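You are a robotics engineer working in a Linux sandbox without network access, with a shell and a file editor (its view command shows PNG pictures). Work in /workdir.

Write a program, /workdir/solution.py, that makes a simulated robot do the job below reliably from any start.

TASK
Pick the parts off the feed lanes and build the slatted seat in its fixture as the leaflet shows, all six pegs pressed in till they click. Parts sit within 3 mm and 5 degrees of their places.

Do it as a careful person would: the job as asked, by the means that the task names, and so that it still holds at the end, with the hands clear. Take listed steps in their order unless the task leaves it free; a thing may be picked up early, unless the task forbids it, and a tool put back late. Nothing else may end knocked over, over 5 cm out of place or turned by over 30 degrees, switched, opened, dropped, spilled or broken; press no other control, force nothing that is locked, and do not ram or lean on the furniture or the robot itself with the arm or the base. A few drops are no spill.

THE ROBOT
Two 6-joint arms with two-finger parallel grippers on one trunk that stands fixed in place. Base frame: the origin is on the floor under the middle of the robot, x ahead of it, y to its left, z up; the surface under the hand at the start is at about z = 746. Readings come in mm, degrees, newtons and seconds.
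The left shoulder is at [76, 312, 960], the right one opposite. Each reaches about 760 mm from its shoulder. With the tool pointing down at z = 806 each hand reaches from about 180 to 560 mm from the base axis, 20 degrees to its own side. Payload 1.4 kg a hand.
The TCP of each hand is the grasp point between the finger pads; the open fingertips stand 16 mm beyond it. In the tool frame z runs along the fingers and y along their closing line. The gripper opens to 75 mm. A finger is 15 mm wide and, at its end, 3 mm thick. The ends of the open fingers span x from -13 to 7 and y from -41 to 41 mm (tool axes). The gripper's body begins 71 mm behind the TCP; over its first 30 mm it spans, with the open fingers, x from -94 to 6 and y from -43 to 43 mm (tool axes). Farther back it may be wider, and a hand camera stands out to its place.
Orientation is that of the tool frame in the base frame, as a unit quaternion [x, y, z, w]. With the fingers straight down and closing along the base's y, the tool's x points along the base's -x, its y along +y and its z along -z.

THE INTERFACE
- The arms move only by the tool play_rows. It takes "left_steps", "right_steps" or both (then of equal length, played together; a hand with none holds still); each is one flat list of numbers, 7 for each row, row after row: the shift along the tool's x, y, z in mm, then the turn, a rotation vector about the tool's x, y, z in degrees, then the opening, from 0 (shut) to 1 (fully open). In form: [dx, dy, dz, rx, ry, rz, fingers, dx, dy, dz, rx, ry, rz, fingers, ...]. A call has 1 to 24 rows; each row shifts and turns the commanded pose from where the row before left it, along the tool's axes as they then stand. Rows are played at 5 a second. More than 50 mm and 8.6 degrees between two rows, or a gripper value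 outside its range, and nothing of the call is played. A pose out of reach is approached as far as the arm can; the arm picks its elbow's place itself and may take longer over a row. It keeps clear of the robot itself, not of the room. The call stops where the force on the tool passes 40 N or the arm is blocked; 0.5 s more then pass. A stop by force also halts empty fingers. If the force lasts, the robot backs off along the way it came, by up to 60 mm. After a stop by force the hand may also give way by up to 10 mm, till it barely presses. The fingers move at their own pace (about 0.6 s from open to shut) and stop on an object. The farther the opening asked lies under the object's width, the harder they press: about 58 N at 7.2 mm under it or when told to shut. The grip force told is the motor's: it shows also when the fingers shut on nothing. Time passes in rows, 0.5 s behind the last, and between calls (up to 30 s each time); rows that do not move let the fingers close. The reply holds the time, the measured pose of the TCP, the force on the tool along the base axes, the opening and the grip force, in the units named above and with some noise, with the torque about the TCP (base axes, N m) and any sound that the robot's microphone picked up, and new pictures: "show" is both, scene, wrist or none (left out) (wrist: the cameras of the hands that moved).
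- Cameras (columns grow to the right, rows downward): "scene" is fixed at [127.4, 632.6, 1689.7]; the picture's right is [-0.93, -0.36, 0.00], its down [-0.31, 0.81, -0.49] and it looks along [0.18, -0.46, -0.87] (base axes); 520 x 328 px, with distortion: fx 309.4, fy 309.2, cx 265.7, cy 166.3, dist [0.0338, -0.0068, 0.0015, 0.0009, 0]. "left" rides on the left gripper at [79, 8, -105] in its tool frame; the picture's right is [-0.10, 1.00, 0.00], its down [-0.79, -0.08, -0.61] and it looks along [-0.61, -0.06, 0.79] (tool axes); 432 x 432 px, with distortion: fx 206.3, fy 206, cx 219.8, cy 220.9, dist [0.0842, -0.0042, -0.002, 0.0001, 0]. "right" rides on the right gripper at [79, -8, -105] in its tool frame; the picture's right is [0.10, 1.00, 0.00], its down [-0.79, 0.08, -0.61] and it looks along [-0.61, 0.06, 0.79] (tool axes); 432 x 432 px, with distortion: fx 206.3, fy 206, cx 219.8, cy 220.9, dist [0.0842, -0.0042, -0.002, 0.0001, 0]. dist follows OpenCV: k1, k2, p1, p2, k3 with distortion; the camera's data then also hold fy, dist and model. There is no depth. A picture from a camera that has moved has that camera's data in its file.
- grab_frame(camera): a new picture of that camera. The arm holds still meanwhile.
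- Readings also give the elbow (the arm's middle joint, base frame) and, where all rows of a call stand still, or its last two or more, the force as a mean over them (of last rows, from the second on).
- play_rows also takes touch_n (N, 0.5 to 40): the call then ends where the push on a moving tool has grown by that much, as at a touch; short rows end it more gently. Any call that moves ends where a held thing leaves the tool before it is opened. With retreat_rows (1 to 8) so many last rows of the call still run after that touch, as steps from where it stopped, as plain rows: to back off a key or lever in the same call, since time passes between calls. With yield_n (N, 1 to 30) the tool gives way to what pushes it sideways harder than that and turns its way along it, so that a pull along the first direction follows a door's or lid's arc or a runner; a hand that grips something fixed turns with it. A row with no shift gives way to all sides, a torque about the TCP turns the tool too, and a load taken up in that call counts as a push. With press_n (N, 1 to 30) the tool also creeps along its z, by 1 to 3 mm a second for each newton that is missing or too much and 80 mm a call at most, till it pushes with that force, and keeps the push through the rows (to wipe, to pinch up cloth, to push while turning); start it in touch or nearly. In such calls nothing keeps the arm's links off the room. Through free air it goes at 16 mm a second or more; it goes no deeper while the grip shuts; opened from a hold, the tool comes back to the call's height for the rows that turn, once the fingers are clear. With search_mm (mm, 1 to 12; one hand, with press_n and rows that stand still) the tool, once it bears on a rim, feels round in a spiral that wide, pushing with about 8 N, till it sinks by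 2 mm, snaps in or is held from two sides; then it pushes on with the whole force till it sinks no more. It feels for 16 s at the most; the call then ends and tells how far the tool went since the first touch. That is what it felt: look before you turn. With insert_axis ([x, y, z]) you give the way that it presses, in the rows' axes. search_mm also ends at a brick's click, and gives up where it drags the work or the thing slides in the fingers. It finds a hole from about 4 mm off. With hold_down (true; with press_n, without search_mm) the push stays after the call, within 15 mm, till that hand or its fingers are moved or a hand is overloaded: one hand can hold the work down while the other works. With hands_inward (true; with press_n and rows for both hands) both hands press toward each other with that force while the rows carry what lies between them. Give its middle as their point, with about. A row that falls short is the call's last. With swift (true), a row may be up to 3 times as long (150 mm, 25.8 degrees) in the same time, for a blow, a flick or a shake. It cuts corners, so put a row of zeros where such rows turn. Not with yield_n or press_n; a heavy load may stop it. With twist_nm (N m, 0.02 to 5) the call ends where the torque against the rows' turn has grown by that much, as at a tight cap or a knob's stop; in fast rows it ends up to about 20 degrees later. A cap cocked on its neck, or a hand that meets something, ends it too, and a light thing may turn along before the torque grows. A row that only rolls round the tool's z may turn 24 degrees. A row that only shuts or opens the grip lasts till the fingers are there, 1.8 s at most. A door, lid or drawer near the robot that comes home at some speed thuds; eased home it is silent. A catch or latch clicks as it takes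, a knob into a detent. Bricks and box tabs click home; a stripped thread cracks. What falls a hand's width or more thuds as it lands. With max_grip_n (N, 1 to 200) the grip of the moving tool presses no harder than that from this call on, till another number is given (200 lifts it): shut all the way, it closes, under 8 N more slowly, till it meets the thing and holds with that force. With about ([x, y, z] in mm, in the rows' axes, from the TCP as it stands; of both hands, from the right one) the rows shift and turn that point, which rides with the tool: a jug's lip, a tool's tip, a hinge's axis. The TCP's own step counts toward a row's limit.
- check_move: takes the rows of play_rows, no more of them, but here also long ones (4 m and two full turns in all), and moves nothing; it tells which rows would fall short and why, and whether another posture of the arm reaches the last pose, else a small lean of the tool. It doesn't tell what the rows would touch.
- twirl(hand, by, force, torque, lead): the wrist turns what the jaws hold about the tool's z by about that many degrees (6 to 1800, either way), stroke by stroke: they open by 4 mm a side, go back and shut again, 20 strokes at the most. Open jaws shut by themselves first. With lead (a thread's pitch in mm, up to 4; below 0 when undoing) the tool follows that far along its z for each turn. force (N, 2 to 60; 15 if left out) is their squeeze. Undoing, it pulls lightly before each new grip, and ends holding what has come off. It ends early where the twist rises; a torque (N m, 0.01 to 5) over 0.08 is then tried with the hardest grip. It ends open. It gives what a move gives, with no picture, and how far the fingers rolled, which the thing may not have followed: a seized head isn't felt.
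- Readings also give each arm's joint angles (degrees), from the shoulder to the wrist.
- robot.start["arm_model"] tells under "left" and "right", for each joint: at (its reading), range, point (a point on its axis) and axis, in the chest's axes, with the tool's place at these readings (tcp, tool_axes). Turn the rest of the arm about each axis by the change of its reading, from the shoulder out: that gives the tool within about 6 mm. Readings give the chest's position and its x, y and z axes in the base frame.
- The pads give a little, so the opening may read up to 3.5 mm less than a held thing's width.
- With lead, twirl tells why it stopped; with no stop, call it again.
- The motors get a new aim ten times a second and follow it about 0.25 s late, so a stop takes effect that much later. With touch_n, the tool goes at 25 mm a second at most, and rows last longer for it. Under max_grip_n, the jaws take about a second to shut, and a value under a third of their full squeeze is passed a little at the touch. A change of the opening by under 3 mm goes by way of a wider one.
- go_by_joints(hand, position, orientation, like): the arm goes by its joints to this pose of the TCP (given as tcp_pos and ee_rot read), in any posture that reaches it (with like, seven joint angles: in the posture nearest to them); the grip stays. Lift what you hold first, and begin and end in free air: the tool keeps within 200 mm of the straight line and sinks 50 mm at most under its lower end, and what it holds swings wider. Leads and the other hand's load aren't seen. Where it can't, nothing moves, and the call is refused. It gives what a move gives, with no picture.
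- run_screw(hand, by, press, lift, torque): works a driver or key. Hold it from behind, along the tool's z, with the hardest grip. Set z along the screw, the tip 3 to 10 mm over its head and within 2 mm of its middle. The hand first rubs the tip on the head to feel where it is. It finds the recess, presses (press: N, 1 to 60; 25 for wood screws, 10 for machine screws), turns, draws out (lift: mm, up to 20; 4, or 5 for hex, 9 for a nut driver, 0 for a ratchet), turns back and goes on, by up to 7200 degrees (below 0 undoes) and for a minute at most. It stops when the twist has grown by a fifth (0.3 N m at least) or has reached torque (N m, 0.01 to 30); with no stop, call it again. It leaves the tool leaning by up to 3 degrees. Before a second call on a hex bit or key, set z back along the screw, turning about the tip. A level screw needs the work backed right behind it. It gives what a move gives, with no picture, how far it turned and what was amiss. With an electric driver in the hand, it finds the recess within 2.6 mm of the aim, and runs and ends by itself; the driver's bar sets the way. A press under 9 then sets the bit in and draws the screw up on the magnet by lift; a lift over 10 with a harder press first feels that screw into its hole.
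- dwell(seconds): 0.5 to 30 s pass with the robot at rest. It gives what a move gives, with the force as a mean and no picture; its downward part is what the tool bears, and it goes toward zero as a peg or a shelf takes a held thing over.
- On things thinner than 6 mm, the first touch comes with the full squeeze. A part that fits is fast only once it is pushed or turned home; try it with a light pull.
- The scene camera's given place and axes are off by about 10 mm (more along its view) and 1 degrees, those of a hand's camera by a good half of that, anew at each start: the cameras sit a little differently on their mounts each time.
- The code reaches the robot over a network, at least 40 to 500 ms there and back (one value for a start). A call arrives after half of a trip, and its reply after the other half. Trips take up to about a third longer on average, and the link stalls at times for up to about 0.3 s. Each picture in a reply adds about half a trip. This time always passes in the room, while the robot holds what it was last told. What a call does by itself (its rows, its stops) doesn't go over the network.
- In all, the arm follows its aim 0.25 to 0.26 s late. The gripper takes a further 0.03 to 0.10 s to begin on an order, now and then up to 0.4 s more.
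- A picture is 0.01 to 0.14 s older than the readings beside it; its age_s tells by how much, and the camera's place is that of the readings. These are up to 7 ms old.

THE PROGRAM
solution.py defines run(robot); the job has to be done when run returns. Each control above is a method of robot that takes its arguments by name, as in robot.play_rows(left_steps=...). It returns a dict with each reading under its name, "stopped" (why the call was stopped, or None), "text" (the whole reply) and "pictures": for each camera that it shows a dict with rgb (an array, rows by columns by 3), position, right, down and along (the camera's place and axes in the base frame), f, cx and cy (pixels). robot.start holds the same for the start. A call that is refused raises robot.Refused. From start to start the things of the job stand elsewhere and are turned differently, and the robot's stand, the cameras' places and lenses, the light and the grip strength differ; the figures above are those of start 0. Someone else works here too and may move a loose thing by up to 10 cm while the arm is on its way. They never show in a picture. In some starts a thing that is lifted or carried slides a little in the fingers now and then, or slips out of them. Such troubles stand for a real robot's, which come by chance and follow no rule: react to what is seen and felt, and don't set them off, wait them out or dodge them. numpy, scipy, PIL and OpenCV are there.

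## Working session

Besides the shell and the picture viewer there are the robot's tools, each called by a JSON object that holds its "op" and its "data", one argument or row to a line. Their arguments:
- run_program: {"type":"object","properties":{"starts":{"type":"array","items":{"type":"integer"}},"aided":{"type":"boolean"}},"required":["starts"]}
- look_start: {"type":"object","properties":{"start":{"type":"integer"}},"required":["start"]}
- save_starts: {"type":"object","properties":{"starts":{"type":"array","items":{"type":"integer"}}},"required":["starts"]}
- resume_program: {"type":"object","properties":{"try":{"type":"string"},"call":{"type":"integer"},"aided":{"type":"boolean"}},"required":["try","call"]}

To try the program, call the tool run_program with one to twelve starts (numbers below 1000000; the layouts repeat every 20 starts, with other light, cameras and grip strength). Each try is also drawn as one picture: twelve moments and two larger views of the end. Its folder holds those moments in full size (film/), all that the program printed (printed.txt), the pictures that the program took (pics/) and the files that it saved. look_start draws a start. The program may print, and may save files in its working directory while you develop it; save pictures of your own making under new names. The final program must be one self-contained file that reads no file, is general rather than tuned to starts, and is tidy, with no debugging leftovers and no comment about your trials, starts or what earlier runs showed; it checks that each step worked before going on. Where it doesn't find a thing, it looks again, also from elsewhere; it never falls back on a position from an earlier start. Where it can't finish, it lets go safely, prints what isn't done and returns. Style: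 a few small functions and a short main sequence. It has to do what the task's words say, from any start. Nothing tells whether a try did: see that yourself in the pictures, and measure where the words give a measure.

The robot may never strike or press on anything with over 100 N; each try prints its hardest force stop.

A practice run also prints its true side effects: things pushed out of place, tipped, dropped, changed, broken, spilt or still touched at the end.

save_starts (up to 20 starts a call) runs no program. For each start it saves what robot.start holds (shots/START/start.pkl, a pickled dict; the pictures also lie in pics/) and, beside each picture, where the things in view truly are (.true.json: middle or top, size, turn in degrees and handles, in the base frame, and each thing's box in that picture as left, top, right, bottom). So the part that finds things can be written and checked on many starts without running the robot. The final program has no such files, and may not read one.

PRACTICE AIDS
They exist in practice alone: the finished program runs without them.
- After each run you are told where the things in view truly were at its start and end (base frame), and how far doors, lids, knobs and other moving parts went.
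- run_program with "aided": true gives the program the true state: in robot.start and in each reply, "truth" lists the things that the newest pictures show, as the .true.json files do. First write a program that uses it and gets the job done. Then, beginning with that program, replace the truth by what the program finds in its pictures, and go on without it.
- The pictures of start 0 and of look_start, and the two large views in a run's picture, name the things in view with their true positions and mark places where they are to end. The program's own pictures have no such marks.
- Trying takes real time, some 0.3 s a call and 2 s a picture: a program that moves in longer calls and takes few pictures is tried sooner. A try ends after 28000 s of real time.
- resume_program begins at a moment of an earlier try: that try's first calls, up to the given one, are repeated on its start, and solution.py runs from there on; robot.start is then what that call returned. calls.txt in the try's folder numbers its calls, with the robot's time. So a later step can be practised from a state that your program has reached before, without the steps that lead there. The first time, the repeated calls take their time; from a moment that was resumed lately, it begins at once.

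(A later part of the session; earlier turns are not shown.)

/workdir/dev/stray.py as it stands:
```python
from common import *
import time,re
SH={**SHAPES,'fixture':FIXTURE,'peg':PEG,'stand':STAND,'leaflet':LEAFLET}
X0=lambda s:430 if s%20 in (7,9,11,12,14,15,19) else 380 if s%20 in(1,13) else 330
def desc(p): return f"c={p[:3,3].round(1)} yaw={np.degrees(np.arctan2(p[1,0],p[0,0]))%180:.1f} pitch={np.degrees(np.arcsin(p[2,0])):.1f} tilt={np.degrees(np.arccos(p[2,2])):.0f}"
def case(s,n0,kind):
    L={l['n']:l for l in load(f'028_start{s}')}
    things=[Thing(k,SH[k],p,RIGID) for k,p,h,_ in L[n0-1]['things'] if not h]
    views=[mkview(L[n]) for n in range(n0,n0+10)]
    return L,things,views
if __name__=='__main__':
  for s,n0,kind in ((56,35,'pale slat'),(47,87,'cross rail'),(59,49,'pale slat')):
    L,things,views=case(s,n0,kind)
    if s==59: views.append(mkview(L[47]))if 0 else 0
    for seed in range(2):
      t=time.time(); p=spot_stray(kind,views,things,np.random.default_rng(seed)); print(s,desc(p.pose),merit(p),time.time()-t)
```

{"op": "run_program", "data": {
  "starts": [401,407,408,409,411,412,413,414,415,416,417,419],
  "aided": true
}}

```text
start 401: the program ran to its end; ended at 1298 s after 872 calls; force stops 0; side effects: none; picture: runs/034_start401/film.png
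truly, at the start (base frame, mm): pale seat slat middle [380.0, 528.0, 791.0], turned 0.0 degrees; brown seat slat middle [380.0, 393.0, 791.0], turned 0.0 degrees; pale seat slat middle [380.0, -209.0, 791.0], turned 0.0 degrees; brown seat slat middle [380.0, -344.0, 791.0], turned 0.0 degrees; pale seat slat middle [380.0, 258.0, 791.0], turned 0.0 degrees; square side rail middle [380.0, 317.0, 789.0], turned 0.0 degrees; square side rail middle [380.0, -150.0, 789.0], turned 0.0 degrees; flat cross rail middle [380.0, 457.0, 788.0], turned 0.0 degrees; flat cross rail middle [380.0, -280.0, 788.0], turned 0.0 degrees; brown peg middle [624.0, 262.0, 762.0], turned 38.0 degrees; brown peg middle [592.0, -143.0, 762.0], turned 34.0 degrees; brown peg middle [648.0, 6.0, 762.0], turned -39.0 degrees; brown peg middle [547.0, -12.0, 762.0], turned 31.0 degrees; brown peg middle [547.0, 68.0, 762.0], turned -145.0 degrees
truly, at the end (base frame, mm): pale seat slat middle [380.0, 50.0, 759.0], turned -90.0 degrees; brown seat slat middle [438.0, 50.0, 759.0], turned -90.0 degrees; pale seat slat middle [264.0, 50.0, 759.0], turned 90.0 degrees; brown seat slat middle [322.0, 50.0, 759.0], turned 90.0 degrees; pale seat slat middle [496.0, 50.0, 759.0], turned -90.0 degrees; square side rail middle [380.0, 140.0, 777.0], turned 0.0 degrees; square side rail middle [380.0, -40.0, 777.0], turned 0.0 degrees; flat cross rail middle [497.0, 50.0, 781.0], turned -90.0 degrees; flat cross rail middle [264.0, 50.0, 781.0], turned 90.0 degrees; brown peg middle [264.0, -40.0, 780.0], turned -5.0 degrees; brown peg middle [497.0, -40.0, 780.0], turned -19.0 degrees; brown peg middle [264.0, 140.0, 780.0], turned 97.0 degrees; brown peg middle [380.0, -40.0, 779.0], turned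 22.0 degrees
Setback: the pale slat slipped out of the fingers.
Setback: the brown slat slipped out of the fingers.
Done: the seat is built and all pegs are home.

start 407: the program ran to its end; ended at 1176 s after 802 calls; force stops 0; side effects: none; picture: runs/034_start407/film.png
truly, at the start (base frame, mm): pale seat slat middle [430.0, 528.0, 791.0], turned 0.0 degrees; brown seat slat middle [430.0, 393.0, 791.0], turned 0.0 degrees; pale seat slat middle [430.0, -209.0, 791.0], turned 0.0 degrees; brown seat slat middle [430.0, -344.0, 791.0], turned 0.0 degrees; pale seat slat middle [430.0, 258.0, 791.0], turned 0.0 degrees; square side rail middle [430.0, 317.0, 789.0], turned 0.0 degrees; square side rail middle [430.0, -150.0, 789.0], turned 0.0 degrees; flat cross rail middle [430.0, 457.0, 788.0], turned 0.0 degrees; flat cross rail middle [430.0, -280.0, 788.0], turned 0.0 degrees; brown peg middle [674.0, 339.0, 762.0], turned -74.0 degrees; brown peg middle [698.0, -7.0, 762.0], turned 145.0 degrees; brown peg middle [696.0, 185.0, 762.0], turned -66.0 degrees; brown peg middle [676.0, -191.0, 762.0], turned 57.0 degrees; brown peg middle [644.0, 294.0, 762.0], turned -163.0 degrees; brown peg middle [603.0, -9.0, 762.0], turned -106.0 degrees
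truly, at the end (base frame, mm): pale seat slat middle [546.0, 50.0, 759.0], turned 90.0 degrees; brown seat slat middle [372.0, 50.0, 759.0], turned -90.0 degrees; pale seat slat middle [314.0, 50.0, 759.0], turned 90.0 degrees; brown seat slat middle [488.0, 50.0, 759.0], turned 90.0 degrees; pale seat slat middle [430.0, 50.0, 759.0], turned -90.0 degrees; square side rail middle [430.0, 140.0, 777.0], turned 0.0 degrees; square side rail middle [430.0, -40.0, 777.0], turned 0.0 degrees; flat cross rail middle [314.0, 50.0, 781.0], turned -90.0 degrees; flat cross rail middle [546.0, 50.0, 781.0], turned 90.0 degrees; brown peg middle [674.0, 339.0, 762.0], turned -74.0 degrees; brown peg middle [698.0, -7.0, 762.0], turned 145.0 degrees; brown peg middle [696.0, 185.0, 762.0], turned -66.0 degrees; brown peg middle [430.0, -40.0, 780.0], turned 164.0 degrees; brown peg middle [644.0, 294.0, 762.0], turned -163.0 degrees; brown peg middle [314.0, -40.0, 780.0], turned -18.0 degrees; leaflet middle [823.0, 69.0, 873.0], turned -90.0 degrees
Setback: a cross rail does not go into its place.
Setback: a cross rail is no longer where it was seen.
RESULT time limit

start 408: the program ran to its end; ended at 1153 s after 798 calls; force stops 0; side effects: none; picture: runs/034_start408/film.png
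truly, at the start (base frame, mm): pale seat slat middle [330.0, 528.0, 791.0], turned 0.0 degrees; brown seat slat middle [330.0, 393.0, 791.0], turned 0.0 degrees; pale seat slat middle [330.0, -209.0, 791.0], turned 0.0 degrees; brown seat slat middle [330.0, -344.0, 791.0], turned 0.0 degrees; pale seat slat middle [330.0, 258.0, 791.0], turned 0.0 degrees; square side rail middle [330.0, 317.0, 789.0], turned 0.0 degrees; square side rail middle [330.0, -150.0, 789.0], turned 0.0 degrees; flat cross rail middle [330.0, 457.0, 788.0], turned 0.0 degrees; flat cross rail middle [330.0, -280.0, 788.0], turned 0.0 degrees; brown peg middle [545.0, -191.0, 762.0], turned -100.0 degrees; brown peg middle [579.0, -28.0, 762.0], turned -106.0 degrees; brown peg middle [481.0, 102.0, 756.0], turned 89.0 degrees; brown peg middle [581.0, -133.0, 762.0], turned 118.0 degrees; brown peg middle [536.0, -120.0, 762.0], turned 3.0 degrees
truly, at the end (base frame, mm): pale seat slat middle [446.0, 50.0, 759.0], turned -90.0 degrees; brown seat slat middle [388.0, 50.0, 759.0], turned -90.0 degrees; pale seat slat middle [330.0, 50.0, 759.0], turned 90.0 degrees; brown seat slat middle [272.0, 50.0, 759.0], turned 90.0 degrees; pale seat slat middle [214.0, 50.0, 759.0], turned 90.0 degrees; square side rail middle [330.0, 140.0, 777.0], turned 0.0 degrees; square side rail middle [330.0, -40.0, 777.0], turned 0.0 degrees; flat cross rail middle [446.0, 50.0, 781.0], turned -90.0 degrees; flat cross rail middle [214.0, 50.0, 781.0], turned 90.0 degrees; brown peg middle [214.0, 140.0, 780.0], turned -63.0 degrees; brown peg middle [214.0, -40.0, 780.0], turned -21.0 degrees; brown peg middle [330.0, 140.0, 779.0], turned 2.0 degrees; brown peg middle [446.0, 140.0, 780.0],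 turned -81.0 degrees; brown peg middle [446.0, -40.0, 780.0], turned 147.0 degrees; brown peg middle [330.0, -40.0, 780.0], turned -27.0 degrees
Done: the seat is built and all pegs are home.

start 409: the program ran to its end; ended at 1353 s after 841 calls; force stops 0; side effects: none; picture: runs/034_start409/film.png
truly, at the start (base frame, mm): pale seat slat middle [430.0, 528.0, 791.0], turned 0.0 degrees; brown seat slat middle [430.0, 393.0, 791.0], turned 0.0 degrees; pale seat slat middle [430.0, -209.0, 791.0], turned 0.0 degrees; brown seat slat middle [430.0, -344.0, 791.0], turned 0.0 degrees; pale seat slat middle [430.0, 258.0, 791.0], turned 0.0 degrees; square side rail middle [430.0, 317.0, 789.0], turned 0.0 degrees; square side rail middle [430.0, -150.0, 789.0], turned 0.0 degrees; flat cross rail middle [430.0, 457.0, 788.0], turned 0.0 degrees; flat cross rail middle [430.0, -280.0, 788.0], turned 0.0 degrees; brown peg middle [645.0, -157.0, 762.0], turned -89.0 degrees; brown peg middle [599.0, -73.0, 762.0], turned -68.0 degrees; brown peg middle [591.0, -20.0, 762.0], turned -22.0 degrees; brown peg middle [682.0, -160.0, 762.0], turned 51.0 degrees; brown peg middle [598.0, 183.0, 762.0], turned -42.0 degrees; brown peg middle [614.0, 91.0, 762.0], turned 135.0 degrees
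truly, at the end (base frame, mm): pale seat slat middle [546.0, 50.0, 759.0], turned 90.0 degrees; brown seat slat middle [488.0, 50.0, 759.0], turned -90.0 degrees; pale seat slat middle [314.0, 50.0, 759.0], turned 90.0 degrees; brown seat slat middle [372.0, 50.0, 759.0], turned 90.0 degrees; pale seat slat middle [430.0, 50.0, 759.0], turned -90.0 degrees; square side rail middle [430.0, 140.0, 777.0], turned 0.0 degrees; square side rail middle [430.0, -40.0, 777.0], turned 0.0 degrees; flat cross rail middle [546.0, 50.0, 781.0], turned -90.0 degrees; flat cross rail middle [314.0, 50.0, 781.0], turned 90.0 degrees; brown peg middle [314.0, 140.0, 780.0], turned 41.0 degrees; brown peg middle [430.0, -40.0, 781.0], turned -29.0 degrees; brown peg middle [546.0, -39.0, 781.0], turned 117.0 degrees; brown peg middle [430.0, 140.0, 780.0], turned -51.0 degrees; brown peg middle [546.0, 141.0, 780.0], turned 173.0 degrees
Setback: a pale slat is no longer where it was seen.
Done: the seat is built and all pegs are home.

start 411: the program ran to its end; ended at 1221 s after 810 calls; force stops 0; side effects: none; picture: runs/034_start411/film.png
truly, at the start (base frame, mm): pale seat slat middle [430.0, 528.0, 791.0], turned 0.0 degrees; brown seat slat middle [430.0, 393.0, 791.0], turned 0.0 degrees; pale seat slat middle [430.0, -209.0, 791.0], turned 0.0 degrees; brown seat slat middle [430.0, -344.0, 791.0], turned 0.0 degrees; pale seat slat middle [430.0, 258.0, 791.0], turned 0.0 degrees; square side rail middle [430.0, 317.0, 789.0], turned 0.0 degrees; square side rail middle [430.0, -150.0, 789.0], turned 0.0 degrees; flat cross rail middle [430.0, 457.0, 788.0], turned 0.0 degrees; flat cross rail middle [430.0, -280.0, 788.0], turned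 0.0 degrees; brown peg middle [675.0, 380.0, 762.0], turned 154.0 degrees; brown peg middle [668.0, -90.0, 766.0], turned 99.0 degrees; brown peg middle [615.0, -2.0, 762.0], turned 101.0 degrees; brown peg middle [594.0, 68.0, 762.0], turned -136.0 degrees; brown peg middle [731.0, -185.0, 762.0], turned 63.0 degrees
truly, at the end (base frame, mm): pale seat slat middle [546.0, 50.0, 759.0], turned 90.0 degrees; brown seat slat middle [372.0, 50.0, 759.0], turned -90.0 degrees; pale seat slat middle [314.0, 50.0, 759.0], turned 90.0 degrees; brown seat slat middle [488.0, 50.0, 759.0], turned 90.0 degrees; pale seat slat middle [430.0, 50.0, 759.0], turned -90.0 degrees; square side rail middle [430.0, 140.0, 777.0], turned 0.0 degrees; square side rail middle [430.0, -40.0, 777.0], turned 0.0 degrees; flat cross rail middle [546.0, 50.0, 781.0], turned -90.0 degrees; flat cross rail middle [314.0, 50.0, 781.0], turned 90.0 degrees; brown peg middle [546.0, 140.0, 780.0], turned -168.0 degrees; brown peg middle [314.0, 140.0, 780.0], turned -151.0 degrees; brown peg middle [430.0, -40.0, 780.0], turned 112.0 degrees; brown peg middle [430.0, 140.0, 780.0], turned -117.0 degrees; brown peg middle [546.0, -40.0, 780.0], turned -12.0 degrees; brown peg middle [314.0, -40.0, 780.0], turned -114.0 degrees
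Done: the seat is built and all pegs are home.

start 412: the program ran to its end; ended at 1148 s after 824 calls; force stops 1, the hardest at 42 N; side effects: none; picture: runs/034_start412/film.png
truly, at the start (base frame, mm): pale seat slat middle [430.0, 528.0, 791.0], turned 0.0 degrees; brown seat slat middle [430.0, 393.0, 791.0], turned 0.0 degrees; pale seat slat middle [430.0, -209.0, 791.0], turned 0.0 degrees; brown seat slat middle [430.0, -344.0, 791.0], turned 0.0 degrees; pale seat slat middle [430.0, 258.0, 791.0], turned 0.0 degrees; square side rail middle [430.0, 317.0, 789.0], turned 0.0 degrees; square side rail middle [430.0, -150.0, 789.0], turned 0.0 degrees; flat cross rail middle [430.0, 457.0, 788.0], turned 0.0 degrees; flat cross rail middle [430.0, -280.0, 788.0], turned 0.0 degrees; brown peg middle [592.0, 36.0, 762.0], turned -11.0 degrees; brown peg middle [666.0, 294.0, 762.0], turned 89.0 degrees; brown peg middle [697.0, -58.0, 762.0], turned -136.0 degrees; brown peg middle [618.0, 88.0, 762.0], turned 94.0 degrees; brown peg middle [678.0, -135.0, 762.0], turned 133.0 degrees
truly, at the end (base frame, mm): pale seat slat middle [546.0, 50.0, 759.0], turned 90.0 degrees; brown seat slat middle [488.0, 50.0, 759.0], turned -90.0 degrees; pale seat slat middle [314.0, 50.0, 759.0], turned 90.0 degrees; brown seat slat middle [372.0, 50.0, 759.0], turned 90.0 degrees; pale seat slat middle [430.0, 50.0, 759.0], turned -90.0 degrees; square side rail middle [430.0, 140.0, 777.0], turned 0.0 degrees; square side rail middle [430.0, -40.0, 777.0], turned 0.0 degrees; flat cross rail middle [546.0, 50.0, 781.0], turned -90.0 degrees; flat cross rail middle [314.0, 50.0, 781.0], turned 90.0 degrees; brown peg middle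 [597.0, -37.0, 762.0], turned -103.0 degrees; leaflet middle [824.0, 50.0, 873.0], turned -90.0 degrees
Setback: the left hand did not get to its place.
Setback: a peg does not go into its hole.
RESULT time limit

start 413: the program ran to its end; ended at 1397 s after 935 calls; force stops 0; side effects: none; picture: runs/034_start413/film.png
truly, at the start (base frame, mm): pale seat slat middle [380.0, 528.0, 791.0], turned 0.0 degrees; brown seat slat middle [380.0, 393.0, 791.0], turned 0.0 degrees; pale seat slat middle [380.0, -209.0, 791.0], turned 0.0 degrees; brown seat slat middle [380.0, -344.0, 791.0], turned 0.0 degrees; pale seat slat middle [380.0, 258.0, 791.0], turned 0.0 degrees; square side rail middle [380.0, 317.0, 789.0], turned 0.0 degrees; square side rail middle [380.0, -150.0, 789.0], turned 0.0 degrees; flat cross rail middle [380.0, 457.0, 788.0], turned 0.0 degrees; flat cross rail middle [380.0, -280.0, 788.0], turned 0.0 degrees; brown peg middle [610.0, 283.0, 762.0], turned -140.0 degrees; brown peg middle [656.0, 361.0, 762.0], turned 64.0 degrees; brown peg middle [648.0, -94.0, 762.0], turned 101.0 degrees; brown peg middle [538.0, -78.0, 753.0], turned -127.0 degrees; brown peg middle [614.0, -177.0, 762.0], turned -75.0 degrees; brown peg middle [553.0, 3.0, 762.0], turned 98.0 degrees
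truly, at the end (base frame, mm): pale seat slat middle [380.0, 50.0, 759.0], turned -90.0 degrees; brown seat slat middle [438.0, 50.0, 759.0], turned -90.0 degrees; pale seat slat middle [264.0, 50.0, 759.0], turned -90.0 degrees; brown seat slat middle [322.0, 50.0, 759.0], turned 90.0 degrees; pale seat slat middle [496.0, 50.0, 759.0], turned -90.0 degrees; square side rail middle [380.0, 140.0, 777.0], turned 0.0 degrees; square side rail middle [380.0, -40.0, 777.0], turned 0.0 degrees; flat cross rail middle [496.0, 50.0, 781.0], turned -90.0 degrees; flat cross rail middle [264.0, 50.0, 781.0], turned 90.0 degrees; brown peg middle [264.0, 140.0, 780.0], turned -121.0 degrees; brown peg middle [380.0, 140.0, 780.0], turned -66.0 degrees; brown peg middle [496.0, -40.0, 780.0], turned 82.0 degrees; brown peg middle [264.0, -40.0, 780.0], turned 105.0 degrees; brown peg middle [380.0, -40.0, 780.0], turned -44.0 degrees; brown peg middle [496.0, 140.0, 780.0], turned -164.0 degrees
Setback: the right hand did not get to its place.
Done: the seat is built and all pegs are home.

start 414: the program ran to its end; ended at 1104 s after 737 calls; force stops 0; side effects: none; picture: runs/034_start414/film.png
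truly, at the start (base frame, mm): pale seat slat middle [430.0, 528.0, 791.0], turned 0.0 degrees; brown seat slat middle [430.0, 393.0, 791.0], turned 0.0 degrees; pale seat slat middle [430.0, -209.0, 791.0], turned 0.0 degrees; brown seat slat middle [430.0, -344.0, 791.0], turned 0.0 degrees; pale seat slat middle [430.0, 258.0, 791.0], turned 0.0 degrees; square side rail middle [430.0, 317.0, 789.0], turned 0.0 degrees; square side rail middle [430.0, -150.0, 789.0], turned 0.0 degrees; flat cross rail middle [430.0, 457.0, 788.0], turned 0.0 degrees; flat cross rail middle [430.0, -280.0, 788.0], turned 0.0 degrees; brown peg middle [639.0, -235.0, 762.0], turned -81.0 degrees; brown peg middle [680.0, 182.0, 762.0], turned 148.0 degrees; brown peg middle [675.0, 341.0, 762.0], turned -136.0 degrees; brown peg middle [597.0, -69.0, 762.0], turned -130.0 degrees; brown peg middle [607.0, 91.0, 762.0], turned -171.0 degrees; brown peg middle [593.0, 2.0, 762.0], turned -54.0 degrees
truly, at the end (base frame, mm): pale seat slat middle [546.0, 50.0, 759.0], turned 90.0 degrees; brown seat slat middle [488.0, 50.0, 759.0], turned 90.0 degrees; pale seat slat middle [314.0, 50.0, 759.0], turned 90.0 degrees; brown seat slat middle [372.0, 50.0, 759.0], turned 90.0 degrees; pale seat slat middle [430.0, 50.0, 759.0], turned -90.0 degrees; square side rail middle [430.0, 140.0, 777.0], turned 0.0 degrees; square side rail middle [430.0, -40.0, 777.0], turned 0.0 degrees; flat cross rail middle [546.0, 50.0, 781.0], turned 90.0 degrees; flat cross rail middle [313.0, 49.0, 781.0], turned 90.0 degrees; brown peg middle [313.0, -40.0, 780.0], turned 38.0 degrees; brown peg middle [546.0, 140.0, 780.0], turned 167.0 degrees; brown peg middle [430.0, -40.0, 780.0], turned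 -128.0 degrees; brown peg middle [314.0, 140.0, 780.0], turned 112.0 degrees; brown peg middle [546.0, -40.0, 780.0], turned -82.0 degrees
Done: the seat is built and all pegs are home.

start 415: the program ran to its end; ended at 2304 s after 1112 calls; force stops 0; side effects: none; picture: runs/034_start415/film.png
truly, at the start (base frame, mm): pale seat slat middle [430.0, 528.0, 791.0], turned 0.0 degrees; brown seat slat middle [430.0, 393.0, 791.0], turned 0.0 degrees; pale seat slat middle [430.0, -209.0, 791.0], turned 0.0 degrees; brown seat slat middle [430.0, -344.0, 791.0], turned 0.0 degrees; pale seat slat middle [430.0, 258.0, 791.0], turned 0.0 degrees; square side rail middle [430.0, 317.0, 789.0], turned 0.0 degrees; square side rail middle [430.0, -150.0, 789.0], turned 0.0 degrees; flat cross rail middle [430.0, 457.0, 788.0], turned 0.0 degrees; flat cross rail middle [430.0, -280.0, 788.0], turned 0.0 degrees; brown peg middle [633.0, -126.0, 762.0], turned 3.0 degrees; brown peg middle [623.0, 6.0, 762.0], turned -147.0 degrees; brown peg middle [671.0, -134.0, 762.0], turned 98.0 degrees; brown peg middle [623.0, 181.0, 762.0], turned -12.0 degrees; brown peg middle [661.0, -243.0, 762.0], turned -161.0 degrees; brown peg middle [683.0, 122.0, 762.0], turned 88.0 degrees
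truly, at the end (base frame, mm): pale seat slat middle [546.0, 50.0, 759.0], turned 90.0 degrees; brown seat slat middle [488.0, 50.0, 759.0], turned -90.0 degrees; pale seat slat middle [314.0, 50.0, 759.0], turned 90.0 degrees; brown seat slat middle [372.0, 50.0, 759.0], turned 90.0 degrees; pale seat slat middle [430.0, 50.0, 759.0], turned -90.0 degrees; square side rail middle [430.0, 140.0, 777.0], turned 0.0 degrees; square side rail middle [430.0, -40.0, 777.0], turned 0.0 degrees; flat cross rail middle [546.0, 50.0, 781.0], turned -90.0 degrees; flat cross rail middle [314.0, 50.0, 781.0], turned 90.0 degrees; brown peg middle [597.0, -120.0, 751.0], turned -139.0 degrees; brown peg middle [726.0, -210.0, 748.0], turned 83.0 degrees; brown peg middle [314.0, -40.0, 780.0], turned -51.0 degrees; leaflet middle [810.0, 11.0, 873.0], turned -91.0 degrees
Setback: the fingers missed a peg.
Setback: the fingers missed a peg.
Setback: a peg lies where the hands cannot take it.
Setback: a peg is no longer where it was seen.
Setback: a peg lies where the hands cannot take it.
Setback: a peg lies where the hands cannot take it.
RESULT time limit

start 416: the program ran to its end; ended at 1494 s after 879 calls; force stops 0; side effects: none; picture: runs/034_start416/film.png
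truly, at the start (base frame, mm): pale seat slat middle [330.0, 528.0, 791.0], turned 0.0 degrees; brown seat slat middle [330.0, 393.0, 791.0], turned 0.0 degrees; pale seat slat middle [330.0, -209.0, 791.0], turned 0.0 degrees; brown seat slat middle [330.0, -344.0, 791.0], turned 0.0 degrees; pale seat slat middle [330.0, 258.0, 791.0], turned 0.0 degrees; square side rail middle [330.0, 317.0, 789.0], turned 0.0 degrees; square side rail middle [330.0, -150.0, 789.0], turned 0.0 degrees; flat cross rail middle [330.0, 457.0, 788.0], turned 0.0 degrees; flat cross rail middle [330.0, -280.0, 788.0], turned 0.0 degrees; brown peg middle [584.0, 25.0, 762.0], turned -150.0 degrees; brown peg middle [527.0, -9.0, 766.0], turned -86.0 degrees; brown peg middle [603.0, 64.0, 762.0], turned 81.0 degrees; brown peg middle [543.0, 254.0, 762.0], turned 98.0 degrees; brown peg middle [488.0, 45.0, 762.0], turned -11.0 degrees; brown peg middle [536.0, -235.0, 762.0], turned 67.0 degrees; leaflet middle [724.0, 50.0, 873.0], turned -90.0 degrees
truly, at the end (base frame, mm): pale seat slat middle [446.0, 50.0, 759.0], turned -90.0 degrees; brown seat slat middle [388.0, 50.0, 759.0], turned -90.0 degrees; pale seat slat middle [330.0, 50.0, 759.0], turned 90.0 degrees; brown seat slat middle [272.0, 50.0, 759.0], turned 90.0 degrees; pale seat slat middle [214.0, 50.0, 759.0], turned 90.0 degrees; square side rail middle [330.0, 140.0, 777.0], turned 0.0 degrees; square side rail middle [330.0, -40.0, 777.0], turned 0.0 degrees; flat cross rail middle [446.0, 50.0, 781.0], turned -90.0 degrees; flat cross rail middle [214.0, 51.0, 781.0], turned 90.0 degrees; brown peg middle [330.0, -40.0, 780.0], turned -179.0 degrees; brown peg middle [510.0, -5.0, 762.0], turned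 -68.0 degrees; brown peg middle [330.0, 140.0, 780.0], turned -10.0 degrees; brown peg middle [506.0, 48.0, 748.0], turned -81.0 degrees; brown peg middle [214.0, -40.0, 780.0], turned 97.0 degrees; leaflet middle [724.0, 50.0, 873.0], turned -90.0 degrees
Setback: a peg is no longer where it was seen.
Setback: a peg does not go into its hole.
RESULT time limit

start 417: the program ran to its end; ended at 1246 s after 770 calls; force stops 0; side effects: none; picture: runs/034_start417/film.png
truly, at the start (base frame, mm): pale seat slat middle [330.0, 528.0, 791.0], turned 0.0 degrees; brown seat slat middle [330.0, 393.0, 791.0], turned 0.0 degrees; pale seat slat middle [330.0, -209.0, 791.0], turned 0.0 degrees; brown seat slat middle [330.0, -344.0, 791.0], turned 0.0 degrees; pale seat slat middle [330.0, 258.0, 791.0], turned 0.0 degrees; square side rail middle [330.0, 317.0, 789.0], turned 0.0 degrees; square side rail middle [330.0, -150.0, 789.0], turned 0.0 degrees; flat cross rail middle [330.0, 457.0, 788.0], turned 0.0 degrees; flat cross rail middle [330.0, -280.0, 788.0], turned 0.0 degrees; brown peg middle [597.0, 280.0, 762.0], turned 145.0 degrees; brown peg middle [573.0, 230.0, 762.0], turned 162.0 degrees; brown peg middle [542.0, 348.0, 762.0], turned -57.0 degrees; brown peg middle [556.0, -111.0, 762.0], turned 173.0 degrees; brown peg middle [545.0, -219.0, 762.0], turned -52.0 degrees; brown peg middle [573.0, -37.0, 766.0], turned 50.0 degrees
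truly, at the end (base frame, mm): pale seat slat middle [214.0, 50.0, 759.0], turned -90.0 degrees; brown seat slat middle [388.0, 50.0, 759.0], turned -90.0 degrees; pale seat slat middle [330.0, 50.0, 759.0], turned 90.0 degrees; brown seat slat middle [272.0, 50.0, 759.0], turned 90.0 degrees; pale seat slat middle [446.0, 50.0, 759.0], turned -90.0 degrees; square side rail middle [330.0, 140.0, 777.0], turned 0.0 degrees; square side rail middle [330.0, -40.0, 777.0], turned 0.0 degrees; flat cross rail middle [446.0, 50.0, 781.0], turned -90.0 degrees; flat cross rail middle [214.0, 50.0, 781.0], turned 90.0 degrees; brown peg middle [446.0, 140.0, 780.0], turned -176.0 degrees; brown peg middle [214.0, 140.0, 780.0], turned -118.0 degrees; brown peg middle [330.0, 140.0, 780.0], turned -8.0 degrees; brown peg middle [330.0, -40.0, 779.0], turned 143.0 degrees; brown peg middle [446.0, -40.0, 780.0], turned 122.0 degrees
Setback: the brown slat slipped out of the fingers.
Done: the seat is built and all pegs are home.

start 419: the program ran to its end; ended at 1179 s after 792 calls; force stops 0; side effects: none; picture: runs/034_start419/film.png
truly, at the start (base frame, mm): pale seat slat middle [430.0, 528.0, 791.0], turned 0.0 degrees; brown seat slat middle [430.0, 393.0, 791.0], turned 0.0 degrees; pale seat slat middle [430.0, -209.0, 791.0], turned 0.0 degrees; brown seat slat middle [430.0, -344.0, 791.0], turned 0.0 degrees; pale seat slat middle [430.0, 258.0, 791.0], turned 0.0 degrees; square side rail middle [430.0, 317.0, 789.0], turned 0.0 degrees; square side rail middle [430.0, -150.0, 789.0], turned 0.0 degrees; flat cross rail middle [430.0, 457.0, 788.0], turned 0.0 degrees; flat cross rail middle [430.0, -280.0, 788.0],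 turned 0.0 degrees; brown peg middle [591.0, 63.0, 762.0], turned -146.0 degrees; brown peg middle [591.0, 117.0, 762.0], turned -102.0 degrees; brown peg middle [589.0, 21.0, 762.0], turned 60.0 degrees; brown peg middle [692.0, -105.0, 762.0], turned -51.0 degrees; brown peg middle [658.0, -161.0, 762.0], turned 172.0 degrees
truly, at the end (base frame, mm): pale seat slat middle [430.0, 50.0, 759.0], turned -90.0 degrees; brown seat slat middle [488.0, 50.0, 759.0], turned -90.0 degrees; pale seat slat middle [314.0, 50.0, 759.0], turned 90.0 degrees; brown seat slat middle [372.0, 50.0, 759.0], turned 90.0 degrees; pale seat slat middle [546.0, 50.0, 759.0], turned 90.0 degrees; square side rail middle [430.0, 140.0, 777.0], turned 0.0 degrees; square side rail middle [430.0, -40.0, 777.0], turned 0.0 degrees; flat cross rail middle [546.0, 50.0, 781.0], turned -90.0 degrees; flat cross rail middle [314.0, 50.0, 781.0], turned 90.0 degrees; brown peg middle [314.0, 140.0, 780.0], turned 82.0 degrees; brown peg middle [430.0, 140.0, 780.0], turned -13.0 degrees; brown peg middle [546.0, 140.0, 780.0], turned 108.0 degrees; brown peg middle [546.0, -40.0, 780.0], turned -79.0 degrees; brown peg middle [430.0, -40.0, 780.0], turned 161.0 degrees
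Setback: a pale slat is no longer where it was seen.
Done: the seat is built and all pegs are home.
```

```bash
cd /workdir; for s in 401 407 408 409 411 412 413 414 415 416 417 419; do echo "== $s: $(grep checkpoint runs/034_start$s/trace.txt | awk '{printf "%s%s:%s ", substr($4,1,2), ($4=="over"?"":""), substr($NF,4)}')"; done; cat dev/pg2.py
```

```text
== 401: pa:220 pa:291 se:316 pa:450 pa:517 br:807 br:873 se:898 br:1020 si:1092 si:1168 cr:1275 cr:1460 pe:1781 ov:1875 pe:2180 ov:2287 pe:2525 ov:2601 pe:2921 ov:3024 pe:3815 ov:3902 pe:4288 ov:4363 
== 407: pa:230 pa:308 pa:460 br:515 br:570 si:685 si:765 cr:840 cr:1018 se:5566 se:5621 cr:5741 pe:6055 ov:6123 pe:6375 ov:6460 pe:7227 
== 408: pa:208 pa:372 pa:535 pa:591 br:680 br:760 si:811 si:876 cr:969 cr:1155 pe:2157 ov:2264 pe:2526 ov:2677 pe:3008 ov:3094 pe:3337 ov:3485 pe:3852 ov:3928 pe:4306 ov:4415 
== 409: pa:216 pa:314 se:330 pa:400 pa:554 br:629 br:706 si:790 si:899 cr:1035 cr:1441 pe:1732 ov:1830 pe:2191 ov:2319 pe:2684 ov:2886 pe:3243 ov:3430 pe:3884 ov:3980 pe:4463 ov:4607 ov:5313 
== 411: pa:210 pa:298 pa:361 br:422 br:480 si:577 si:653 cr:756 cr:886 pe:1058 ov:1191 pe:1597 ov:1782 pe:2151 ov:2298 pe:2735 ov:2848 pe:3220 ov:3309 ov:4218 ov:4881 ov:5778 pe:6329 ov:6369 ov:7252 
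== 412: pa:174 pa:261 pa:333 br:390 br:453 se:475 br:478 si:541 si:613 cr:743 cr:927 pe:1078 ov:1169 pe:1752 ov:1868 pe:2257 ov:2414 ov:3026 pe:3317 ov:3431 pe:3848 ov:3921 pe:4315 ov:4406 ov:5019 ov:5765 ov:6496 se:7150 pe:7298 
== 413: pa:217 pa:382 pa:458 pa:520 se:682 pa:729 br:868 br:949 si:1006 si:1129 cr:1241 cr:1487 pe:1684 ov:1822 pe:2134 ov:2293 pe:2593 ov:2722 pe:3088 ov:3189 ov:3883 pe:4296 ov:4393 pe:4866 ov:4957 
== 414: pa:205 pa:315 pa:386 br:462 br:531 si:598 si:673 cr:787 cr:980 pe:1384 ov:1552 pe:1857 ov:2064 pe:2536 ov:2610 pe:2970 ov:3094 ov:3865 pe:4291 ov:4373 pe:4855 ov:4988 
== 415: pa:235 pa:313 pa:386 br:470 br:532 si:612 si:685 cr:793 cr:923 pe:1391 ov:1518 pe:1961 se:2003 pe:2235 ov:2366 pe:2764 ov:2934 ov:3385 ov:4118 pe:4496 ov:4607 pe:5186 se:5224 pe:5429 se:5440 pe:5766 se:5799 pe:6002 se:6012 pe:6325 se:6326 pe:6640 
== 416: pa:203 pa:418 pa:481 br:588 br:663 si:789 si:863 cr:946 cr:1286 pe:2068 ov:2198 pe:2532 ov:2646 pe:2918 se:2965 pe:3056 ov:3152 pe:3581 ov:3717 ov:4286 pe:4707 ov:4835 ov:5494 ov:6128 ov:6752 se:7327 pe:7473 
== 417: pa:210 pa:360 pa:417 br:492 se:523 br:663 br:737 si:802 si:891 cr:1003 cr:1256 pe:1888 ov:1970 pe:2301 ov:2471 pe:2847 ov:2941 pe:3184 ov:3324 pe:3780 ov:3846 pe:4277 ov:4414 
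== 419: pa:214 pa:278 pa:366 se:381 pa:443 br:494 br:555 si:623 si:725 cr:842 cr:1155 pe:1293 ov:1463 ov:1942 pe:2262 ov:2405 pe:2784 ov:2931 pe:3272 ov:3386 pe:4225 ov:4320 ov:4931 pe:5597 ov:5664 
from stray import *
import glob
def nums(l): return [float(x) for x in re.findall(r'-?\d+\.?\d*(?:e-?\d+)?',l[l.index('['):])]
rows=[]
for d in sorted(glob.glob(f'/workdir/runs/{sys.argv[1]}_start*')):
    s=int(d.split('start')[1]); o=np.array([X0(s),50,750])
    L={l['n']:l for l in pickle.load(open(d+'/log.pkl','rb'))}; last=None; cur=None
    for line in open(d+'/trace.txt'):
        m=re.match(r'\s*look(\d+)',line)
        if m: last=int(m[1])
        if 'over hole' in line:
            l=L[last]; p=l['pose']@[t for t in l['things'] if t[2]][0][1]; c=apply(p,[0,0,-17.5])
            t=min((t for t in l['truth'] if t['name']=='brown peg'),key=lambda t:norm(t['centre']-o-c))
            e=c-(t['centre']-o); ray=unit(c-l['pose'][:3,3]); h=unit(ray*[1,1,0])
            cur=[s,last,l['arm'][0],np.degrees(np.arccos(-ray[2])),e@ray,e@h,e@np.cross([0,0,1],h),e[2],np.degrees(np.arccos(p[2,2])),t['tilt'],p[0,3],p[1,3],99,0]; rows.append(cur)
        if cur and 'since the first touch' in line: cur[-2]=nums(line[line.index('touch'):])[2]
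        if cur and line.startswith('felt'): cur[-1]=nums(line)[2]; cur=None
pickle.dump(rows,open('/tmp/rows.pkl','wb'))
rows.sort(key=lambda r:r[3])
print('start look arm theta | err ray, horiz, side, z | tilt bel true | x y | sank height')
for r in rows:
    if r[-1]>20 or r[-2]<-15 or r[-2]==99: print(r[0],r[1],r[2],'%.0f | %.1f %.1f %.1f %.1f | %.1f %.0f | %.0f %.0f | %.0f %.0f'%tuple(r[3:]))
A=np.array([r[3:] for r in rows]); ok=(A[:,-1]<20)&(A[:,-2]>-15)&(A[:,-2]<50)
print('direct',ok.sum(),A[ok].mean(0)[:7],A[ok].std(0)[:7]); print('other',(~ok).sum(),A[~ok].mean(0)[:7],A[~ok].std(0)[:7])
```

```bash
cd /workdir; python3 dev/seat.py 034 2>&1 | cut -c1-260 | grep -v "^peg" | awk 'length>0' | grep "start\|cross\|!!\|R.*R" | head -70
```

```text
## start401
pale slat     25s l  !!the pale slat slipped out of the fingers.
pale slat    290s r H d7 y6 y6 y6 y3 x3 x3 x2 x3 x2 x3 y2 y2 y1 y2 y2 y1 x1 x2 x2 x2 x2 x2 y2 y1 y0 R1.6 JUMP H d8 y8 y8 y8 y8 x7 x7 x6 x7 x7 x8 y7 y7 y7 y7 x7 x7 x6 x6 x7 x7 y6 y6 y6 y6 x6 x5 x5 x6 x6 x6 R7.1 JUMP H d8 y8 y8 y5 y3 y2 y2 x2 x2 x-1 R0.2 JUMP P[
brown slat    25s l  !!the brown slat slipped out of the fingers.
cross rail   185s r JUMP JUMP H d17 y17 y14 y5 y-1 R-0.8 P[0.5, -0.2, -0.0] true [-116.    1.   31.] yaw 90.0 tilt 0
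cross rail   321s l H d9 y8 y8 y5 y-1 R0.3 P[0.0, 0.0, 0.0] true [116.   0.  31.] yaw -90.0 tilt 0
## start407
pale slat    152s r H d8 y7 y7 y7 y5 x4 x4 x4 x3 x3 x2 y3 y3 y3 y3 y4 y4 x4 x4 x4 x3 x2 x2 y3 y3 y3 R4.0 JUMP H d7 y7 y7 y-0 R0.2 P[0.0, 0.0, 0.0] true [-116.    0.    9.] yaw 90.0 tilt 0
cross rail   178s l H d11 y6 y5 y5 y4 y4 y1 x0 R1.1 P[0.0, 0.0, 0.0] true [-116.    0.   31.] yaw -90.0 tilt 0
cross rail  4548s r JUMP H d20 y19 y20 y20 y14 x13 x14 x12 x12 y9 y9 y10 y8 x9 x8 x8 x5 x4 x4 y6 y5 y6 y4 x5 x5 x5 x5 R6.1 JUMP JUMP H d16 y16 y15 y15 y15 x15 x14 x14 x15 x15 y15 y15 y15 y15 x15 x15 x15 x14 x14 y14 y14 y14 y15 y15 x15 x15 x15 x14 x14 R14.5 JUM
setback       55s  !!a cross rail is no longer where it was seen.
cross rail   314s r H d17 y10 y3 y-1 R0.6 P[0.0, 0.0, 0.0] true [117.   0.  31.] yaw 90.0 tilt 0
## start408
cross rail   186s l H d10 y1 y1 y1 y-0 R1.1 P[0.0, 0.0, 0.0] true [116.   0.  31.] yaw -90.0 tilt 0
cross rail  1002s r H d11 y10 y10 y10 y11 y10 y11 x10 x10 x10 x10 x11 x11 y10 y9 y9 y10 y10 y10 x10 x9 x1 x1 x1 x1 y1 y1 y1 y0 R0.7 P[0.0, 0.0, 0.0] true [-116.    0.   31.] yaw 90.0 tilt 0
## start409
pale slat     16s r JUMP  !!a pale slat is no longer where it was seen.
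pale slat    154s r H d8 y7 y8 y8 y7 x7 x7 x5 x6 x6 x7 y6 y6 y6 y6 y6 x6 x5 x4 x5 x6 x6 y5 y4 y4 R5.1 H d6 y5 y5 y-1 R-0.8 P[0.0, 0.0, 0.0] true [-116.    0.    9.] yaw 90.0 tilt 0
cross rail   406s r H d8 y1 y1 y2 y1 y1 y2 x1 x1 x2 x0 R1.0 P[0.0, 0.0, 0.0] true [-116.    0.   31.] yaw 90.0 tilt 0
cross rail   291s l H d11 y1 y0 R0.6 P[0.0, 0.0, 0.0] true [116.   1.  33.] yaw -90.0 tilt 6
## start411
cross rail   130s r H d8 y0 R0.9 P[0.0, 0.0, 0.0] true [-117.    0.   31.] yaw 90.0 tilt 0
cross rail   172s l H d11 y0 R-0.0 P[0.0, 0.0, 0.0] true [116.   0.  31.] yaw -90.0 tilt 0
## start412
brown slat    22s l  !!the left hand did not get to its place.
cross rail   184s r H d18 y17 y10 y7 y-1 R0.2 P[0.0, 0.0, 0.0] true [-116.    0.   31.] yaw 90.0 tilt 0
cross rail   151s l H d9 y-1 R-0.9 P[0.0, 0.0, 0.0] true [117.   0.  31.] yaw -90.0 tilt 0
## start413
pale slat    162s r H d8 y8 y8 y7 y4 y4 y3 x4 x4 x4 x4 y4 y3 y3 y4 y4 y3 x4 x3 x3 x3 y3 y3 y3 y3 y3 y3 x3 x3 x2 x3 x2 x2 R3.4 JUMP JUMP  !!the right hand did not get to its place.
cross rail   246s r H d10 y9 y8 y4 y-0 R0.4 P[0.0, 0.0, 0.0] true [-116.   -1.   31.] yaw 90.0 tilt 0
cross rail   197s l H d8 y0 R0.5 P[0.0, 0.0, 0.0] true [116.   0.  31.] yaw -90.0 tilt 0
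## start414
cross rail   193s r H d10 y2 y1 y1 y0 R1.2 P[0.0, 0.0, 0.0] true [-116.    0.   31.] yaw 90.0 tilt 0
cross rail   404s l H d8 y4 y3 y4 y2 y-1 R-0.2 P[0.0, 0.0, 0.0] true [116.  -1.  31.] yaw 90.0 tilt 0
## start415
cross rail   130s r H d8 y0 R1.0 P[0.0, 0.0, 0.0] true [-116.    0.   31.] yaw 90.0 tilt 0
cross rail   468s l JUMP H d18 y18 y18 y11 y8 y8 y0 R0.4 JUMP P[1.1, 0.5, -0.1] true [116.  -1.  31.] yaw -90.0 tilt 0
## start416
pale slat    215s r JUMP H d6 y4 y4 y5 y4 y4 x3 x3 x3 x4 y3 y3 y3 y4 y4 y5 x3 x3 x2 x3 y3 y3 y3 y3 y3 y5 x3 x2 x2 x3 R3.6 H d9 y8 y9 y5 y3 y3 y4 x2 x3 x3 x-1 R-0.1 P[0.0, 0.0, 0.0] true [-116.    0.    9.] yaw 90.0 tilt 0
cross rail   340s l H d13 y1 y1 y1 y1 y1 y1 x0 R1.1 JUMP P[-0.6, -0.2, 0.8] true [116.   1.  31.] yaw -90.0 tilt 0
cross rail   782s r JUMP H d11 y11 y11 y12 y2 x1 x1 x1 x1 x1 x2 y1 y1 y1 y0 R0.8 P[0.0, 0.0, 0.0] true [-116.    1.   31.] yaw 90.0 tilt 0
## start417
brown slat    31s r  !!the brown slat slipped out of the fingers.
cross rail   253s l H d8 y1 y1 y1 y-0 R0.5 P[0.0, 0.0, 0.0] true [116.   0.  31.] yaw -90.0 tilt 0
cross rail   632s r JUMP H d16 y15 y15 y14 y10 x8 x7 x7 x8 y7 y8 y7 y6 y6 x5 x5 x5 x-2 R-1.8 P[0.0, 0.0, 0.0] true [-117.    1.   33.] yaw 90.0 tilt 5
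## start419
pale slat     15s r JUMP  !!a pale slat is no longer where it was seen.
cross rail   313s r H d12 y10 y11 y10 y9 y1 x1 x1 x2 x2 y0 R2.8 P[0.0, 0.0, 0.0] true [-116.    1.   31.] yaw 90.0 tilt 0
cross rail   138s l H d8 y-0 R-0.8 P[0.0, 0.0, 0.0] true [116.   0.  31.] yaw -90.0 tilt 0
```

```bash
cd /workdir/dev; python3 pg2.py 034
```

```text
start look arm theta | err ray, horiz, side, z | tilt bel true | x y | sank height
401 177 l 47 | 0.0 0.5 -0.9 0.5 | 0.3 0 | -115 89 | -16 5
417 140 r 48 | 0.2 0.2 -0.2 -0.1 | 0.9 1 | 0 -89 | -21 14
413 117 l 50 | -0.1 0.2 0.3 0.3 | 0.1 0 | -115 90 | -30 5
414 139 r 56 | -0.4 -0.5 -0.5 -0.1 | 0.1 1 | -116 -89 | 99 3
401 159 l 57 | -0.5 -1.0 -0.3 -0.5 | 0.2 1 | 115 89 | -20 13
419 106 l 57 | -0.5 -0.4 0.6 0.2 | 0.3 1 | -116 -90 | -0 35
416 150 r 58 | -2.0 -1.9 0.2 0.8 | 0.4 3 | -116 91 | 0 35
416 152 r 58 | -2.9 -2.8 -0.3 1.0 | 0.3 3 | -118 92 | 0 35
416 156 r 58 | -3.0 -2.7 0.6 1.5 | 0.4 4 | -118 90 | 99 36
411 90 l 58 | -0.7 -0.9 -0.3 -0.1 | 0.7 0 | -0 89 | -20 13
416 154 r 59 | -3.4 -3.3 0.3 1.1 | 0.2 3 | -118 92 | 0 35
414 92 l 59 | -0.4 -0.8 -0.1 -0.5 | 0.5 1 | -117 91 | -23 11
416 139 l 59 | -0.3 -0.5 -0.3 -0.2 | 0.2 0 | -2 -91 | 99 35
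401 168 r 59 | 1.5 0.9 -0.6 -1.5 | 0.3 2 | 1 -90 | 99 10
413 144 r 60 | -0.6 -0.6 0.3 0.1 | 0.4 1 | -2 -90 | 99 35
413 135 l 60 | 0.1 -0.2 0.2 -0.5 | 0.6 1 | 117 90 | -21 14
409 155 r 60 | -2.5 -2.6 -0.0 0.5 | 0.4 1 | -116 -92 | 99 36
415 93 r 60 | 0.2 -0.2 -0.3 -0.7 | 0.6 1 | -0 -90 | -19 14
409 118 r 61 | -1.8 -1.6 -0.1 0.8 | 0.1 2 | -115 90 | -19 13
419 126 r 61 | -1.0 -1.3 0.4 -0.1 | 0.5 1 | -0 -89 | -20 14
412 92 l 62 | -0.6 -1.1 -0.4 -0.7 | 0.3 1 | 116 91 | -21 13
419 135 l 62 | -1.0 -0.8 -0.1 0.6 | 0.5 1 | 116 89 | 99 12
411 99 r 62 | -1.2 -1.5 -0.6 -0.3 | 0.4 1 | -117 -91 | -20 13
412 110 l 63 | -0.9 -1.1 0.2 -0.3 | 0.4 1 | -114 -90 | -1 35
408 154 r 63 | 0.1 -0.2 -0.8 -0.7 | 0.3 1 | -0 91 | 99 13
407 140 r 63 | -1.2 -1.5 -0.1 -0.4 | 0.4 0 | 1 -88 | 99 13
407 131 r 63 | -1.2 -1.4 0.9 0.0 | 0.1 0 | -117 -89 | -20 13
414 110 l 63 | -0.6 -0.8 -0.1 -0.3 | 0.4 1 | 1 90 | -25 7
414 121 r 67 | -1.5 -1.7 -0.4 -0.2 | 0.3 2 | 111 -88 | -19 13
414 130 l 67 | -0.1 -0.1 -0.1 -0.1 | 0.3 1 | 115 89 | -19 13
414 119 r 68 | -0.7 -0.6 -0.2 0.3 | 0.6 0 | 115 -89 | -1 35
415 143 l 68 | 0.3 0.2 0.1 -0.4 | 0.9 2 | -112 -87 | -1 35
415 145 l 68 | -0.8 -0.7 0.2 0.3 | 0.9 2 | -112 -88 | -19 13
413 164 r 69 | -2.0 -2.0 -0.6 0.3 | 0.5 1 | 115 -90 | 99 6
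415 141 l 69 | 0.2 -0.1 0.2 -0.9 | 0.2 1 | -115 -91 | -1 35
415 154 l 69 | -0.2 -0.3 -0.1 -0.4 | 0.5 2 | 116 92 | -11 22
419 146 r 71 | -0.8 -1.1 -0.8 -0.7 | 0.2 1 | 115 -88 | 99 11
401 186 l 71 | -0.7 -0.7 -0.5 0.1 | 0.2 1 | 115 -90 | -12 21
409 146 r 71 | -1.2 -1.3 -0.9 -0.1 | 0.4 1 | 116 -89 | -19 13
411 142 r 71 | -1.9 -1.8 -0.1 0.6 | 1.0 3 | -117 90 | -1 34
419 144 r 72 | -1.5 -1.5 -0.3 0.1 | 0.6 0 | 115 -90 | 99 36
412 145 r 74 | 0.4 0.2 -0.2 -0.8 | 9.9 11 | 106 -99 | 99 34
412 139 r 74 | 1.5 1.1 -0.3 -1.6 | 0.2 4 | 115 -91 | 99 34
412 143 r 75 | 2.2 2.0 -0.8 -0.9 | 1.2 8 | 113 -95 | -1 33
412 141 r 75 | 2.1 2.0 0.2 -0.9 | 0.4 5 | 118 -93 | -1 33
411 133 r 86 | -2.8 -2.8 -0.3 0.0 | 0.6 1 | 113 -90 | -9 25
411 129 r 87 | -3.5 -3.5 -0.1 -0.7 | 0.6 1 | 113 -91 | 99 35
411 131 r 87 | -2.4 -2.5 -1.0 -0.6 | 0.2 1 | 112 -88 | -2 30
411 127 r 87 | -4.3 -4.3 -0.5 0.3 | 0.1 0 | 116 -90 | -2 31
direct 35 [53.32  0.23  0.09  0.04 -0.3   0.44  0.94] [11.33  0.93  0.77  0.36  0.61  0.26  1.17]
other 49 [65.17 -0.86 -0.97 -0.17 -0.12  0.61  1.65] [9.12 1.36 1.28 0.41 0.62 1.37 1.99]
```

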